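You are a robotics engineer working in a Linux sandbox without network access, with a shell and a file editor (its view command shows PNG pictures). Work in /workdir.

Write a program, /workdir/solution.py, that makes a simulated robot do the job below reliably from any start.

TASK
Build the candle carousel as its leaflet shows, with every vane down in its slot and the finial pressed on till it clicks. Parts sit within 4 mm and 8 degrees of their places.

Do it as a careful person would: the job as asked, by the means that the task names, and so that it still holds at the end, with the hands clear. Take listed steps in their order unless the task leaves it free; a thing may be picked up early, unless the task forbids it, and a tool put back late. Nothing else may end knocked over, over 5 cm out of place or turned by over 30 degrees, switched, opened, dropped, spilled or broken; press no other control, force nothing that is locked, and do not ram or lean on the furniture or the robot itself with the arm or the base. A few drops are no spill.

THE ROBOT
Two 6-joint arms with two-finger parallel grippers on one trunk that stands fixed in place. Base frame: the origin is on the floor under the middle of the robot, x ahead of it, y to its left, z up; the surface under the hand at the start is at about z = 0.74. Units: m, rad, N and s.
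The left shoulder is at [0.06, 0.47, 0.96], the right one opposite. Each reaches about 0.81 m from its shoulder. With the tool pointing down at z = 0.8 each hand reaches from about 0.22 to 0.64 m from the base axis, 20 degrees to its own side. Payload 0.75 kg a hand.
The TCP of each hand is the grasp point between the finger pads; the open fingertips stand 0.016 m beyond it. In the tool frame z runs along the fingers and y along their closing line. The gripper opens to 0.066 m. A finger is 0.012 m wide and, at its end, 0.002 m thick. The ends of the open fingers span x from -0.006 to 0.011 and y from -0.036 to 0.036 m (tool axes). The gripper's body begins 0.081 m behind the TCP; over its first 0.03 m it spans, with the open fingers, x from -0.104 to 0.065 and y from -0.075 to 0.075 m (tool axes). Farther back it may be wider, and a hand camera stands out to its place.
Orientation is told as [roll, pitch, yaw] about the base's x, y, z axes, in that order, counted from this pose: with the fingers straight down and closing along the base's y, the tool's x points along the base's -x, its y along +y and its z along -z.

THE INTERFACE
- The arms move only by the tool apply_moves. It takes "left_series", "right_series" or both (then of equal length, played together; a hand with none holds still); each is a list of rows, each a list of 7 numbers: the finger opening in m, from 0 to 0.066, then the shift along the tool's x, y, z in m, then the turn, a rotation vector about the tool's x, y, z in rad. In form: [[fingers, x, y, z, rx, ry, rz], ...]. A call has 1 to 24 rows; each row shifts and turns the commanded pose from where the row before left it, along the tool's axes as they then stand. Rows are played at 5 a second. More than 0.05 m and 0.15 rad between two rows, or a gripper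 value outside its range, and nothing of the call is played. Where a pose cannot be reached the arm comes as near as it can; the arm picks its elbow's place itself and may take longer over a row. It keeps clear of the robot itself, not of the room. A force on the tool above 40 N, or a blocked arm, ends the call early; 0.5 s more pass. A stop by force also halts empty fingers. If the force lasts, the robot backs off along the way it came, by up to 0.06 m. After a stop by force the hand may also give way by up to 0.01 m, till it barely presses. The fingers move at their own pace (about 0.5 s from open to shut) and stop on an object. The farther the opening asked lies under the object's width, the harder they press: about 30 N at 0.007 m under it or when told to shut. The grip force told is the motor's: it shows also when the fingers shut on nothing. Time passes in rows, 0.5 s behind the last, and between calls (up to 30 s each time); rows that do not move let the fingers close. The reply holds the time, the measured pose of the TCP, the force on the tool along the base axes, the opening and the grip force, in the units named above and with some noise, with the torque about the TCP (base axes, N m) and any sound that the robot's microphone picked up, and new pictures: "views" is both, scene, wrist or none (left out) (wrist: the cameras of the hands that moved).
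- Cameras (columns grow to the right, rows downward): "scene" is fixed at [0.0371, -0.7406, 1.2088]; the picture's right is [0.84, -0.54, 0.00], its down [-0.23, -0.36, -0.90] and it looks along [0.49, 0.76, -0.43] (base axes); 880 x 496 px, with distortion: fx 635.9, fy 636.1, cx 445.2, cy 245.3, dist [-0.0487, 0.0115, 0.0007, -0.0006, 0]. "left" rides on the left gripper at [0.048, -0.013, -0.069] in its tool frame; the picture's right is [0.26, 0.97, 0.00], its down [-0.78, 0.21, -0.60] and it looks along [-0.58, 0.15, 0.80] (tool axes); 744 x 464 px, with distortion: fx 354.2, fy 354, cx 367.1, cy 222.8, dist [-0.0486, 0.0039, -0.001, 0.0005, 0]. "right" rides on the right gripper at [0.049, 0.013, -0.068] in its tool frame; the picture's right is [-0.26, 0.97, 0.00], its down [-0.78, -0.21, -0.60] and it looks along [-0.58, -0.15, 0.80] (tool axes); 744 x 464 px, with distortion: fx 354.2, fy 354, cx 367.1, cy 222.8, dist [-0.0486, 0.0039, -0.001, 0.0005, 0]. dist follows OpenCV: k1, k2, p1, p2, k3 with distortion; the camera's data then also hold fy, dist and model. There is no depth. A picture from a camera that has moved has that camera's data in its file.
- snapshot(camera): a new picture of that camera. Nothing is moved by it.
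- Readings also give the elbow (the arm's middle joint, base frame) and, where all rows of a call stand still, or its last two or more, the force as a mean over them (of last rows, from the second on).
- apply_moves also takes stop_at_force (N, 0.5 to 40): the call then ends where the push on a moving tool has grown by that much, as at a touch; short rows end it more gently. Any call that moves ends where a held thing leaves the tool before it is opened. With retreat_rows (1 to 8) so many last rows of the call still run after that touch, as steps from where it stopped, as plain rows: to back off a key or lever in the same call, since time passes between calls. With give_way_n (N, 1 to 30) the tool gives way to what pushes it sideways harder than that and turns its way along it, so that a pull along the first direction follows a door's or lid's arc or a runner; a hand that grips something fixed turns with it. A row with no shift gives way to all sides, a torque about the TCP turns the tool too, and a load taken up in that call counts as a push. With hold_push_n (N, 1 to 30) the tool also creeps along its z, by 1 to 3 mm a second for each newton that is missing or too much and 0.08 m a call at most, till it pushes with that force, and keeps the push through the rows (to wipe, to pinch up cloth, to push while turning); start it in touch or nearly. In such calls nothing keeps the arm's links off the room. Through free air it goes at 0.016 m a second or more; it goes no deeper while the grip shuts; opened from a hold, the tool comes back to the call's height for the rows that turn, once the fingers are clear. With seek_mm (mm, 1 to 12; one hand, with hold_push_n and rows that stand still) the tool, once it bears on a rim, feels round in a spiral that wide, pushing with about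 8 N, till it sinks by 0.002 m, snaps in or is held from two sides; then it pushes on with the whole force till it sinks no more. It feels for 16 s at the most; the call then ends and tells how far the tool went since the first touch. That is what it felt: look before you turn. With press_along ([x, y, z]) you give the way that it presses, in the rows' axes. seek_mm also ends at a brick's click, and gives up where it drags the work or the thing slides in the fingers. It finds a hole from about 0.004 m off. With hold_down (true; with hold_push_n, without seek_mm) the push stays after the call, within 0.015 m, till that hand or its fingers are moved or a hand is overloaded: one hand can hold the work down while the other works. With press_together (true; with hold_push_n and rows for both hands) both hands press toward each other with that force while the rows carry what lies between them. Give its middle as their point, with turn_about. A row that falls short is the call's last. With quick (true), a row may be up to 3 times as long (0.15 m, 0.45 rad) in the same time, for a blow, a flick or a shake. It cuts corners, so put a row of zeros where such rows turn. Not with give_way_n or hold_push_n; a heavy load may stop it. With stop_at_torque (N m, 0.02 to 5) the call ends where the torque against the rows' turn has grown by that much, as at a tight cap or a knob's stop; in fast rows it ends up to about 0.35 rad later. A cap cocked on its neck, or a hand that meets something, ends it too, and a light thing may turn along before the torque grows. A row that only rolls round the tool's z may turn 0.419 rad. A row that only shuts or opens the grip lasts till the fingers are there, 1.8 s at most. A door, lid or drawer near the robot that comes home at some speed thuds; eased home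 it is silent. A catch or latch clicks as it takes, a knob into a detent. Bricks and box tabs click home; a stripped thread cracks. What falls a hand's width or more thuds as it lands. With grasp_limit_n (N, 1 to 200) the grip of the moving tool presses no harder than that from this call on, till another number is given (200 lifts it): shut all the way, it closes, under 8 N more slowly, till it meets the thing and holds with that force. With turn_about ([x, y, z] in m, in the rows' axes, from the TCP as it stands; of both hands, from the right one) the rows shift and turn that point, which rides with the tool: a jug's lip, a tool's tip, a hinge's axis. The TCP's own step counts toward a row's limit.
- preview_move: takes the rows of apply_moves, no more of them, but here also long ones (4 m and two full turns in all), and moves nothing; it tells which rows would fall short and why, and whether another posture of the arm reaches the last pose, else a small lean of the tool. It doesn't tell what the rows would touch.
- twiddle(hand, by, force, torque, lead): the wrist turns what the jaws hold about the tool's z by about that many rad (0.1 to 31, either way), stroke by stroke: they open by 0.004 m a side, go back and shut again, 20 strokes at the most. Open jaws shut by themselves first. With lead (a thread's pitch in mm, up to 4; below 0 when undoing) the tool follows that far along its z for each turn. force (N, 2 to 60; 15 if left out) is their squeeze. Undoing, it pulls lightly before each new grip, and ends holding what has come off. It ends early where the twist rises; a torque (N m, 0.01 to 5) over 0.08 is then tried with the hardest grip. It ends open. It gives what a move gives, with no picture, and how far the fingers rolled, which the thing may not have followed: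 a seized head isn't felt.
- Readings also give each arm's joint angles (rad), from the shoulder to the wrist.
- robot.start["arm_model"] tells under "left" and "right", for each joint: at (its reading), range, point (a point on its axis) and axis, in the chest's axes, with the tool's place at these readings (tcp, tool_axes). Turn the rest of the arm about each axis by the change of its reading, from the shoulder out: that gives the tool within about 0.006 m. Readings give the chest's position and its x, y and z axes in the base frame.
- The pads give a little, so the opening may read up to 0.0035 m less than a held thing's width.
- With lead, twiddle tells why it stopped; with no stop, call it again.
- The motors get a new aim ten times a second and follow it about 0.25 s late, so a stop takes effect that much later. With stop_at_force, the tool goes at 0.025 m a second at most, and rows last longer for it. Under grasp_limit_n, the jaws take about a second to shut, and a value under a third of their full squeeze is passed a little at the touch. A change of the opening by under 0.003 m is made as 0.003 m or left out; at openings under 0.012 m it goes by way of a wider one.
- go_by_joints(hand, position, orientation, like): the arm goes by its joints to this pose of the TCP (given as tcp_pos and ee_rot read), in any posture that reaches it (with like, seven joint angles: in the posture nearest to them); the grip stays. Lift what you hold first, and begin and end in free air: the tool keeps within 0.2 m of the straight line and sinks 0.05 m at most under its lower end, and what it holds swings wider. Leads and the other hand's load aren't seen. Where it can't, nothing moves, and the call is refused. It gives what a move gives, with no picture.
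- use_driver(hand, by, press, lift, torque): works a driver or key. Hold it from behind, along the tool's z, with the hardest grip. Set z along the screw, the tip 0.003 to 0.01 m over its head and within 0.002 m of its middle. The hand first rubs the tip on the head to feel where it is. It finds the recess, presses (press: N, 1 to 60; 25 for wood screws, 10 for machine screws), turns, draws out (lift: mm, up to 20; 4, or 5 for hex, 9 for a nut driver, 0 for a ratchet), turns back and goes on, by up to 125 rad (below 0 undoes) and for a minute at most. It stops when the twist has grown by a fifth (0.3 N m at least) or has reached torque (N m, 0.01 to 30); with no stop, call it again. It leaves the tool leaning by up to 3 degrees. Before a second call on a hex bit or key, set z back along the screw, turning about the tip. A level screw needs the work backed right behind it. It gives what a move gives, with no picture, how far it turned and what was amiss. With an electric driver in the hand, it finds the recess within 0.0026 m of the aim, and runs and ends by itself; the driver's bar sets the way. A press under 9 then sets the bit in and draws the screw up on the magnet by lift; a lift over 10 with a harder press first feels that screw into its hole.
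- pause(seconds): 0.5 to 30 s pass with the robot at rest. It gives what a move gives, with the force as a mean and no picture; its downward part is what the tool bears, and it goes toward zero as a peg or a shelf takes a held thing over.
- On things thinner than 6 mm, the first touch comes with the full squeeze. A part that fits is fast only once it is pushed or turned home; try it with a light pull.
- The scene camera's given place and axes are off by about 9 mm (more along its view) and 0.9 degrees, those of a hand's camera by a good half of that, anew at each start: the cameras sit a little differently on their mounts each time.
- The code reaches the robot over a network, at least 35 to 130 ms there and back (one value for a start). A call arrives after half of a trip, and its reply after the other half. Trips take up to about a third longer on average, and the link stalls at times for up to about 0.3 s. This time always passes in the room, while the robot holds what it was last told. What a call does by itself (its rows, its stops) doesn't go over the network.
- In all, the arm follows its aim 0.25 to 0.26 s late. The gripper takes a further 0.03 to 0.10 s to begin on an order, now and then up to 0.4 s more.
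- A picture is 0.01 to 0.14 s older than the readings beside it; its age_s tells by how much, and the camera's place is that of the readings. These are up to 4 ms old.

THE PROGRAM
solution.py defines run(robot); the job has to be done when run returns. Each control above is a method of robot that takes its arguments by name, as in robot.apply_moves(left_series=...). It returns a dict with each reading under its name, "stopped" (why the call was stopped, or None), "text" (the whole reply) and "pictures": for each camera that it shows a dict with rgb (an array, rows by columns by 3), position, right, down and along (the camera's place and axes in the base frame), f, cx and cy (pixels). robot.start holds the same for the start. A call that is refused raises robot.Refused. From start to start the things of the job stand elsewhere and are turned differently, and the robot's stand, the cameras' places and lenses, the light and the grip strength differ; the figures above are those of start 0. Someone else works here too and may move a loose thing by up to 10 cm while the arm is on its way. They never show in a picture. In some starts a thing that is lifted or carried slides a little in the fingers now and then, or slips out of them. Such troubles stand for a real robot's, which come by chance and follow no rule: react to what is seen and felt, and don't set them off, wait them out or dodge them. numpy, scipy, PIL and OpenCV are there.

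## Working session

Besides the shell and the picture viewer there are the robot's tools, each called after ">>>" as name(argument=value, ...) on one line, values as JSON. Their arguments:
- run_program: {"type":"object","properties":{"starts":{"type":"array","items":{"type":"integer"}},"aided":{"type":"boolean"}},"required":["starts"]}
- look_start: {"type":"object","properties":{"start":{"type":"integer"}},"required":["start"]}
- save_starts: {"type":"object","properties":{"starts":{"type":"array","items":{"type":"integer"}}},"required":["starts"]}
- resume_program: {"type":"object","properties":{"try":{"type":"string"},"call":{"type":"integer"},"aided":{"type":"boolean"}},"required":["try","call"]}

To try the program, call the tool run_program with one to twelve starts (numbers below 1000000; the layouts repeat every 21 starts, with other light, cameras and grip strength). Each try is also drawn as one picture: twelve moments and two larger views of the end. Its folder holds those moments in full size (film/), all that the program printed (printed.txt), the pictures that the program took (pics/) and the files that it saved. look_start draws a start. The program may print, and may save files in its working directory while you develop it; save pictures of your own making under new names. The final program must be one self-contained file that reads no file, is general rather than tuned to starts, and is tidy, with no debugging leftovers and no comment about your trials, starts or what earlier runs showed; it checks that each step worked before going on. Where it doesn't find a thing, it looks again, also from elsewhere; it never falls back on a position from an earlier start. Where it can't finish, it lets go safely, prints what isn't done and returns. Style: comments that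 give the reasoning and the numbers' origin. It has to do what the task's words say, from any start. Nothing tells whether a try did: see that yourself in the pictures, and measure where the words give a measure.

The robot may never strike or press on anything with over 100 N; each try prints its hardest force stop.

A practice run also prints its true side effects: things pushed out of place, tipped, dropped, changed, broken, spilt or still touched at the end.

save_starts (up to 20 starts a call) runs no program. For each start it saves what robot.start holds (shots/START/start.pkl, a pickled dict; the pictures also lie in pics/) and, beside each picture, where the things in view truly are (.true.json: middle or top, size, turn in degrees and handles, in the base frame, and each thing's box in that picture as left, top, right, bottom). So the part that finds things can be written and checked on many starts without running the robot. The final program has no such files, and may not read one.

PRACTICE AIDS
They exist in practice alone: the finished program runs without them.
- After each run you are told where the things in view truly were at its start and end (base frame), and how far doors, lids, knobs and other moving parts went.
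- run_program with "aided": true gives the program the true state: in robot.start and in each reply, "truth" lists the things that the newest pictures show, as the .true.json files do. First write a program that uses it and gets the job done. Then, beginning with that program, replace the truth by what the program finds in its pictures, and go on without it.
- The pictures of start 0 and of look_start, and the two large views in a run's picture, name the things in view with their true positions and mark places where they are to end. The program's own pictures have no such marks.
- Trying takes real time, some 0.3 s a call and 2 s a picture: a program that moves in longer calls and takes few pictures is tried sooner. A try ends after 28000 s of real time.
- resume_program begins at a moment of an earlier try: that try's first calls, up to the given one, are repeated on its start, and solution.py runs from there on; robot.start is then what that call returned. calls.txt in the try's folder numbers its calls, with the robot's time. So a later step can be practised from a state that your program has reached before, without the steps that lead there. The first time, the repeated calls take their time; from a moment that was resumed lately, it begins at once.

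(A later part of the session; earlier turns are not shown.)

```bash
cd /workdir; wc -l src/*.py; cat src/90_job.py
```

```text
   190 src/10_geom.py
    45 src/15_colour.py
   189 src/20_calib.py
   195 src/30_shape.py
    76 src/35_parts.py
   175 src/50_fit.py
   232 src/55_find.py
    20 src/56_kinds.py
    53 src/57_around.py
   247 src/60_rig.py
   159 src/70_room.py
   116 src/75_grips.py
   177 src/80_plan.py
   278 src/85_watch.py
   197 src/87_hands.py
   404 src/90_job.py
  2753 total
# ---------------------------------------------------------------------------------------------
# The job
# ---------------------------------------------------------------------------------------------

class Step:
    """A step of the leaflet: parts of one kind go onto seats (poses in their support's frame).
    On their way down they meet the support at the heights `entries` above the seat; a turn
    puts them off there as much as a shift of `lever` times its angle."""

    def __init__(self, name, support, seats, entries, lever=.01):
        self.kind, self.support, self.lever = KINDS[name], support, lever
        self.seats, self.entries = np.array(seats, float).reshape(-1, 4, 4), np.array(entries) * MM
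        self.seats[:, :3, 3] *= MM
        # Before it clicks, the finial stands 2 mm above its seat.
        self.clicks, self.within = name == 'finial', (1 if name == 'finial' else 2.2) * MM
        # Once it is let go, a vane droops by 3 degrees in its slot.
        self.sag = shift([.4 * MM, 0, .6 * MM]) @ turn(1, 3 * DEG) if name == 'vane' else np.eye(4)

    def nearest(self, seats, T):
        """The seat, turned as the part's symmetry allows, that is nearest to a pose in the support's frame."""
        options = self.kind.alike(seats)
        return options[norm(between(options, T) * (30, 30, 30, 1, 1, 1)).argmin()]


STEPS = [Step('platter', 'base', shift([0, 0, 19]), [23]),
         Step('tree', 'platter', shift(TREE_PLACES), [10.2]),
         Step('post', 'base', shift(POST_PLACES), [16]),
         Step('beam', 'base', shift([0, 0, 141]), [43, 15], .06),
         Step('taper', 'base', shift(CUP_PLACES), [12]),
         Step('hub', 'platter', shift([0, 0, 147]) @ turn(2, 30 * DEG), [18]),
         Step('vane', 'hub', SLOT_PLACES[0::2], [13.1], .015),
         Step('vane', 'hub', SLOT_PLACES[1::2], [13.1], .015),
         Step('finial', 'hub', shift([0, 0, 22]), [8])]


class Mounting:
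    """Puts a held part onto a seat, by what both hand cameras show of it and of its support."""

    def __init__(self, job, step, seat, part):
        self.job, self.rig, self.step, self.seat, self.part, self.hand = job, job.rig, step, seat, part, part.hand
        self.support, self.cameras = job.support(step), [part.hand]

    @property
    def point(self):
        return self.part.T[:3, 3]

    def tool_at(self, height):
        return shift(height * EZ) @ upright(self.support.T @ self.seat) @ inv(self.part.T)

    def off(self):
        return between(self.support.T @ self.seat, self.rig.tool(self.hand) @ self.part.T)

    def look(self, slide=1.5 * MM, swivel=.05, wide=False):
        job, support, views, known = self.job, self.support, self.rig.look(*self.cameras), self.support.T
        others = {support: support_spread(support)}
        job.track(views, self.part, slide, swivel, others=others, wide=wide)
        if not support.kind.fixed and (wide or support.points > 25 and support.match < .55):
            job.relocate(support, views, self.hand)
            job.track(views, self.part, slide, swivel, others=others)
        # Once it has been seen, it may well be hidden by the part that goes onto it.
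        if support.match < .42 and (wide or support.points > 25):
            job.place(support, known)
            if job.setbacks and support.points > 100 and support.match < .25 and not support.kind.fixed:
                job.forget(support)
            raise Trouble('the %s is not to be seen clearly' % support.kind.name)
        return self.off()

    def approach(self):
        """Hold the part over its seat, and bring the other hand's camera to look from the side."""
        job, hand, other, T = self.job, self.hand, OTHER[self.hand], self.tool_at(0)
        job.go_home(other)
        job.go(hand, inverse(hand, self.tool_at(self.step.entries[0] + HOVER)))
        coming = [part[:2] for back in (0, BACK_OFF)
                  for part in arm_parts(hand, inverse(hand, T @ shift(-back * EZ)), job.grip_of(self.part).opening[0])]
        mouth = np.vstack([circle(12, self.step.entries[0] / MM + h, n=8) for h in (0, 10)]) * MM
        eye = (self.rig.tool(hand) @ self.rig.calibration.eyes[hand])[:3, 3]
        for distance in (.15, .15, .2, .26):
            q = job.vantage(other, apply(self.support.T @ self.seat, mouth), distance, [eye], coming)
            if q is not None and job.go(other, q, insist=False):
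                self.cameras.append(other)
                break
        self.look(2 * MM, .1, wide=True)
        if norm(between(T, self.tool_at(0)) * (1, 1, 1, .04, .04, .01)) > 6 * MM:
            # It has slid on the way; the hand may have to stand quite otherwise now.
            route = job.route(self.step, self.support.T @ self.seat, job.solids([self.part]))
            grips, (T,) = route.mounting(hand, job.grip_of(self.part))
            if grips.cost[0] >= NEVER or norm(between(T, self.tool_at(0))[3:]) > .05:
                raise Trouble('the %s has slid in the fingers' % self.part.kind.name)

    def line_up(self, entry):
        """Hold the part 5 mm above an entry, on the shoulder's arc through it; False if it stays off."""
        rig, hand = self.rig, self.hand
        for _ in range(3):
            arc = rig.arc(hand, self.point)
            goal = shift(5 * MM * arc / arc[2]) @ self.tool_at(entry - .5 * MM)
            if norm(between(rig.tool(hand), goal)[:3]) > 7 * MM:
                rig.straight(hand, shift(2 * MM * EZ) @ goal, 4 * MM)
            if rig.settle(hand, goal, self.point, .5 * MM, 8, .25, self.step.lever) > 2 * MM:
                return False
            before = self.off()
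            if norm((self.look(.7 * MM, .02) - before)[:2]) < .4 * MM:
                break
        return True

    def enter(self, entry):
        """Line the part up and let it down into an entry, till that works."""
        rig, hand = self.rig, self.hand
        for _ in range(3 * len(self.cameras)):
            if self.line_up(entry):
                rig.sink(hand, self.point, self.off()[2] - entry + 6 * MM, learn=False)
            off = self.look()
            if off[2] < entry - 2.5 * MM and norm(off[:2]) < 3 * MM:
                return
            rig.sink(hand, self.point, min(off[2] - entry - 5 * MM, -3 * MM), learn=False)
        raise Trouble('the %s does not go on' % self.part.kind.name)

    def lower(self):
        """Take the part down to its seat. While it stays above it, it is set straight and pressed a little
        harder; but not if it has caught at the mouth, or if pressing only makes it swivel."""
        gap = self.step.entries[-1] - 4 * MM
        for extra in (1.5, 5, 10, 16):
            self.rig.straight(self.hand, self.tool_at(-extra * MM), 2.5 * MM, learn=False)
            before, gap = gap, self.look()[2]
            if not 1.5 * MM < gap < before + .5 * MM:
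                break
        # A taper that is well in its cup slides down the rest by itself.
        if gap > (7 if self.part.shape is TAPER else 3) * MM:
            # A part that is left jammed askew would lift its support on the way out.
            if norm(self.off()[3:]) < .3:
                self.rig.straight(self.hand, self.tool_at(gap), 2.5 * MM, learn=False)
            raise Trouble('the %s does not go down' % self.part.kind.name)

    def press_home(self, snaps):
        """Press the part on, a little harder each time, till it is heard to snap. The shaft would give
        way to any side, so the hand keeps over the place where it stood before."""
        rig, hand, seat = self.rig, self.hand, upright(self.support.T @ self.seat)
        for force in (2, 5, 8, 12, 16, 21, 26, 31):
            off = self.off()
            if rig.snaps > snaps or norm(off[:2]) > 2.5 * MM or off[2] > self.step.entries[0] or norm(off[3:5]) > .2:
                break
            rig.press(hand, shift(off[2] * EZ) @ seat @ inv(self.part.T), self.point, force)
            self.look()
        rig.press(hand, rig.tool(hand), self.point, 0)
        if rig.snaps == snaps and self.off()[2] > self.step.within:
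            raise Trouble('the %s does not click' % self.part.kind.name)

    def run(self):
        job, rig, hand, part, support = self.job, self.rig, self.hand, self.part, self.support
        self.approach()
        untouched, snaps = support.T, rig.snaps
        try:
            for entry in self.step.entries:
                self.enter(entry)
            self.press_home(snaps) if self.step.clicks else self.lower()
        except Trouble:
            # What has snapped on is let go where it is; a pull would lift the hub with it.
            if rig.snaps == snaps:
                if job.holds(hand):
                    rise = self.step.entries[0] + HOVER - self.off()[2]
                    rig.straight(hand, shift(rise * EZ) @ rig.tool(hand), 3 * MM, learn=False)
                raise
        finally:
            # The tower rights itself once nothing pushes it; only its spin stays.
            job.place(support, pose(swing(support.T[:3, 2], untouched[:3, 2]) @ support.T[:3, :3], untouched[:3, 3]))
        opening = job.grip_of(part).opening[0]
        part.T, part.hand = support.T @ self.seat @ self.step.sag, None
        job.let_go(hand, opening)
        if not job.confirm(self.step, part, rig.look(*self.cameras), hand):
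            job.forget(part)
            raise Trouble('the %s does not sit in its place' % part.kind.name)


class Job(Hands):
    """Works through the leaflet."""

    MOST_TROUBLES = 30

    def __init__(self, robot):
        super().__init__(robot)
        self.shunned, self.trying, self.rest, self.setbacks, self.fetches = [], None, np.eye(4), 0, 6

    def support(self, step):
        return self.all_of(step.support)[0]

    def route(self, step, seats, solids):
        return Route(self.arms, step.kind, solids, seats, step.entries[0], self.shunned, self.mat[0][0, 3] - self.mat[1] - .02)

    def free_seats(self, step):
        taken = [body.T[:3, 3] for body in self.all_of(step.kind.name) if body in self.mounted]
        return step.seats[[all(norm(T[:3, 3] - p) > 8 * MM for p in taken) for T in self.support(step).T @ step.seats]]

    def due(self):
        return next((step for step in STEPS if len(self.free_seats(step))), None)

    def seat_order(self, step):
        """The free seats; first those that would lose most by waiting until the others are taken."""
        seats, support, now, losses = self.free_seats(step), self.support(step), self.solids(), []
        for k, seat in enumerate(support.T @ seats if len(seats) > 1 else ()):
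            later = Solids(now.placed + [(step.kind.shape, T) for T in support.T @ np.delete(seats, k, 0)])
            a, b = (sum(min(holding(solids, arm, GRIPS[step.kind.name], step.kind.alike(seat), step.entries[0] + HOVER)[0].cost.min(), 5)
                        for arm in self.arms.values()) for solids in (now, later))
            losses.append(b - a + seat[0, 3])
        return seats[np.argsort(losses or [0])[::-1], None]

    def choose(self, step, seats, zones):
        """The loose part that is easiest to take to a seat, with its hand, grip and tool pose; or None."""
        plans = []
        for skew, enough in ((0, 7), (35, NEVER), (75, NEVER)):
            for part in self.loose(step.kind.name):
                route = self.route(step, self.support(step).T @ seats, self.solids([part], zones=zones))
                cost, hand, chain, _ = route.plan({hand: route.picks(hand, part, skew) for hand in HANDS})
                plans.append((cost, part, hand, chain, route))
                if cost < 1.5:
                    break
            if min(plan[0] for plan in plans) < enough:
                break
        cost, part, hand, chain, route = min(plans, key=lambda plan: plan[0])
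        if cost < NEVER:
            return part, hand, chain[0], route.tool_for(hand, chain[0], part)

    def in_danger(self):
        """A loose part that the growing carousel would make hard to get at, and how to take it now; or None."""
        def best_pick(solids):
            route = self.route(step, seats, solids)
            for skew in (0, 35):
                hand, grip = min(((hand, route.picks(hand, part, skew).best(1)) for hand in HANDS),
                                 key=lambda option: option[1].cost.min(initial=NEVER))
                if (cost := grip.cost.min(initial=NEVER)) < 4:
                    break
            return cost, cost < NEVER and (part, hand, grip, route.tool_for(hand, grip, part))

        built, gone, poses = [], [], {'base': self.base.T}
        for step in STEPS:
            seats = poses[step.support] @ step.seats
            built, poses[step.kind.name] = built + [(step.kind.shape, T) for T in seats], seats[0]
            for part in self.loose(step.kind.name):
                later = best_pick(Solids(self.solids(gone + [part]).placed + built[:-1]))[0]
                if later >= 4 and (now := best_pick(self.solids([part])))[0] < later - 1.5:
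                    return now[1]
            gone += self.loose(step.kind.name) * (step.kind.name != 'vane')

    def fetch_early(self):
        """Move such a part to a handier place."""
        choice = self.in_danger()
        self.fetches = self.fetches - 1 if choice else 0
        if choice:
            self.take(choice)
            self.put_down(choice[0])

    def take(self, choice):
        self.trying = choice[3]
        if not self.pick(*choice):
            self.trying = None
            raise Trouble('the %s has shifted' % choice[0].kind.name)

    def confirm(self, step, part, views, hand):
        """Count a part as mounted if the views show it on a free seat, well within the task's limits."""
        support, seats = self.support(step), self.free_seats(step)
        expected = inv(support.T) @ part.T
        self.measure(views, {support: support_spread(support)}, hand, 10)
        if not support.kind.fixed and support.points > 25 and support.match < .62:
            self.relocate(support, views, hand)
        # A fit that reaches far may take one edge of a thin part for the other; so a short one comes first.
        for reach, least in ((4, .7), (10, .55)):
            part.T = support.T @ expected
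            for spread in (2.5 * MM, 1.5 * MM):
                self.measure(views, {part: part.kind.spread(spread), support: support_spread(support)}, hand, reach)
            T = inv(support.T) @ part.T
            off = between(step.nearest(seats, T), T)
            if part.match > least and norm(off[:2]) < 3 * MM and off[2] < step.within and norm(off[3:5]) < 6 * DEG:
                self.mounted[part] = support
                break
        if part.shape is HUB:
            # Any slot may count as the first. The one that faces away from the robot is hard to get
            # at between two vanes, so it is made one of the first three.
            part.T = max(part.kind.alike(part.T), key=lambda T: T[:3, 0] @ (1, -.18, 0))
        return part in self.mounted

    def find_on_seats(self, step, views):
        """What was lost near the carousel may well sit in its place."""
        kind, support = step.kind, self.support(step)
        for seat in self.free_seats(step):
            P = apply(support.T @ seat, kind.marks)
            if kind.name in self.missing() and any(lost is kind and norm(at - P.mean(0)) < .12 for lost, at in self.losses):
                self.look_round(P, views)
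                near = best_views(views, P, 4)
                if near and not support.kind.fixed:
                    self.relocate(support, near, near[0].hand)
                part = refine(near, kind, [support.T @ seat @ step.sag], self.things)
                if part.match > .66:
                    self.things.append(part)
                    self.confirm(step, part, near, near[0].hand)

    def find_again(self, step):
        """Look for what was lost or never found."""
        views, count = [], len(self.things) + max(len(self.lost), 1)
        for each in STEPS:
            if any(body in self.mounted for body in self.all_of(each.support)):
                self.find_on_seats(each, views)
        self.search(views, count)
        if len(self.free_seats(step)) and not self.loose(step.kind.name):
            raise Trouble('no %s is to be found' % step.kind.name)

    def bring(self, step):
        """Take one part to one of the step's free seats, or as far as it can be taken for now."""
        part, order = self.load('left') or self.load('right'), self.seat_order(step)
        if part and (part.kind is not step.kind or self.setbacks > 3):
            # A part that keeps giving trouble in the hand gets a fresh start from the mat.
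            self.setbacks = 0
            return self.put_down(part)
        if not part:
            self.setbacks = 0
            if self.lost or not self.loose(step.kind.name):
                return self.find_again(step)
            if self.fetches:
                return self.fetch_early()
            # Only a part that cannot be had otherwise is fetched through the zones.
            k, choice = next(((k, choice) for count in (None, 4, 0) for k, seats in enumerate(order)
                              if (choice := self.choose(step, seats, self.zones[:count]))), (0, None))
            if not choice:
                self.look_closer(self.loose(step.kind.name))
                raise Trouble('no %s can be taken to its place' % step.kind.name)
            part, order = choice[0], order[k:]
            self.take(choice)
        for seats in order:
            for _ in range(4):
                route, held = self.route(step, self.support(step).T @ seats, self.solids([part])), self.grip_of(part)
                cost, hand, chain, T = route.plan({part.hand: held})
                if cost >= NEVER:
                    break
                if len(chain) == 1:
                    self.trying = route.mounting(hand, held)[1][0]
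                    seat = step.nearest(seats, inv(self.support(step).T) @ self.trying @ part.T)
                    return Mounting(self, step, seat, part).run()
                self.hand_over(part, T, *chain[:2])
        self.put_down(part)
        raise Trouble('the %s could not be taken to its place in that grip' % step.kind.name)

    def recover(self, trouble):
        """Take note of what went wrong, so that the next try is another one."""
        print('Trying again, since %s.' % trouble)
        if self.trying is not None:
            self.shunned.append(self.trying)
        for hand in HANDS:
            if self.load(hand) and not self.holds(hand):
                self.forget(self.load(hand))
        part = self.load('left') or self.load('right')
        self.setbacks = self.setbacks + 1 + (part.match < .45) if part else 0

    def inspect(self):
        """Look at the finished carousel from several sides; what isn't seen in its place is looked for anew."""
        parts, views = [body for body in self.mounted if body.kind.name in ('tree', 'taper', 'vane', 'finial')], []
        self.look_round(np.array([body.middle for body in parts]), views, 3)
        for name in ('platter', 'hub'):
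            support, = self.all_of(name)
            near = best_views(views, apply(support.T, support.kind.marks), 4)
            if near:
                self.relocate(support, near, near[0].hand)
        for part in parts:
            others = [body for body in self.things if body is not part]
            seen, near = Body(part.shape, part.T), best_views(views, apply(part.T, part.kind.marks), 4, others)
            if near:
                fit(near, {seen: part.kind.spread(2 * MM)}, others, 8)
            if seen.points > 100 and seen.match < .4:
                self.forget(part)

    def build(self):
        """Do what is due till all is done and has been inspected."""
        troubles, inspected = 0, False
        while (step := self.due()) or not inspected:
            self.trying = None
            try:
                if step:
                    self.bring(step)
                else:
                    inspected = True
                    self.inspect()
            except Trouble as trouble:
                troubles += 1
                if troubles > self.MOST_TROUBLES:
                    raise
                self.recover(trouble)

    def finish(self):
        """Put down what is still held, take the hands away and tell what is left to do."""
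        for hand in HANDS:
            with suppress(Trouble):
                if self.load(hand) and self.holds(hand):
                    self.put_down(self.load(hand))
            with suppress(Trouble):
                self.go_home(hand)
        done = [body.kind.name for body in self.mounted]
        left = [name for name in dict.fromkeys(step.kind.name for step in STEPS) if done.count(name) < KINDS[name].count]
        print('Not done: %s.' % ', '.join(left) if left else 'The carousel is built.')


def run(robot):
    job = Job(robot)
    try:
        job.survey()
        job.build()
    except Trouble as trouble:
        print('Giving up, since %s.' % trouble)
    job.finish()
```

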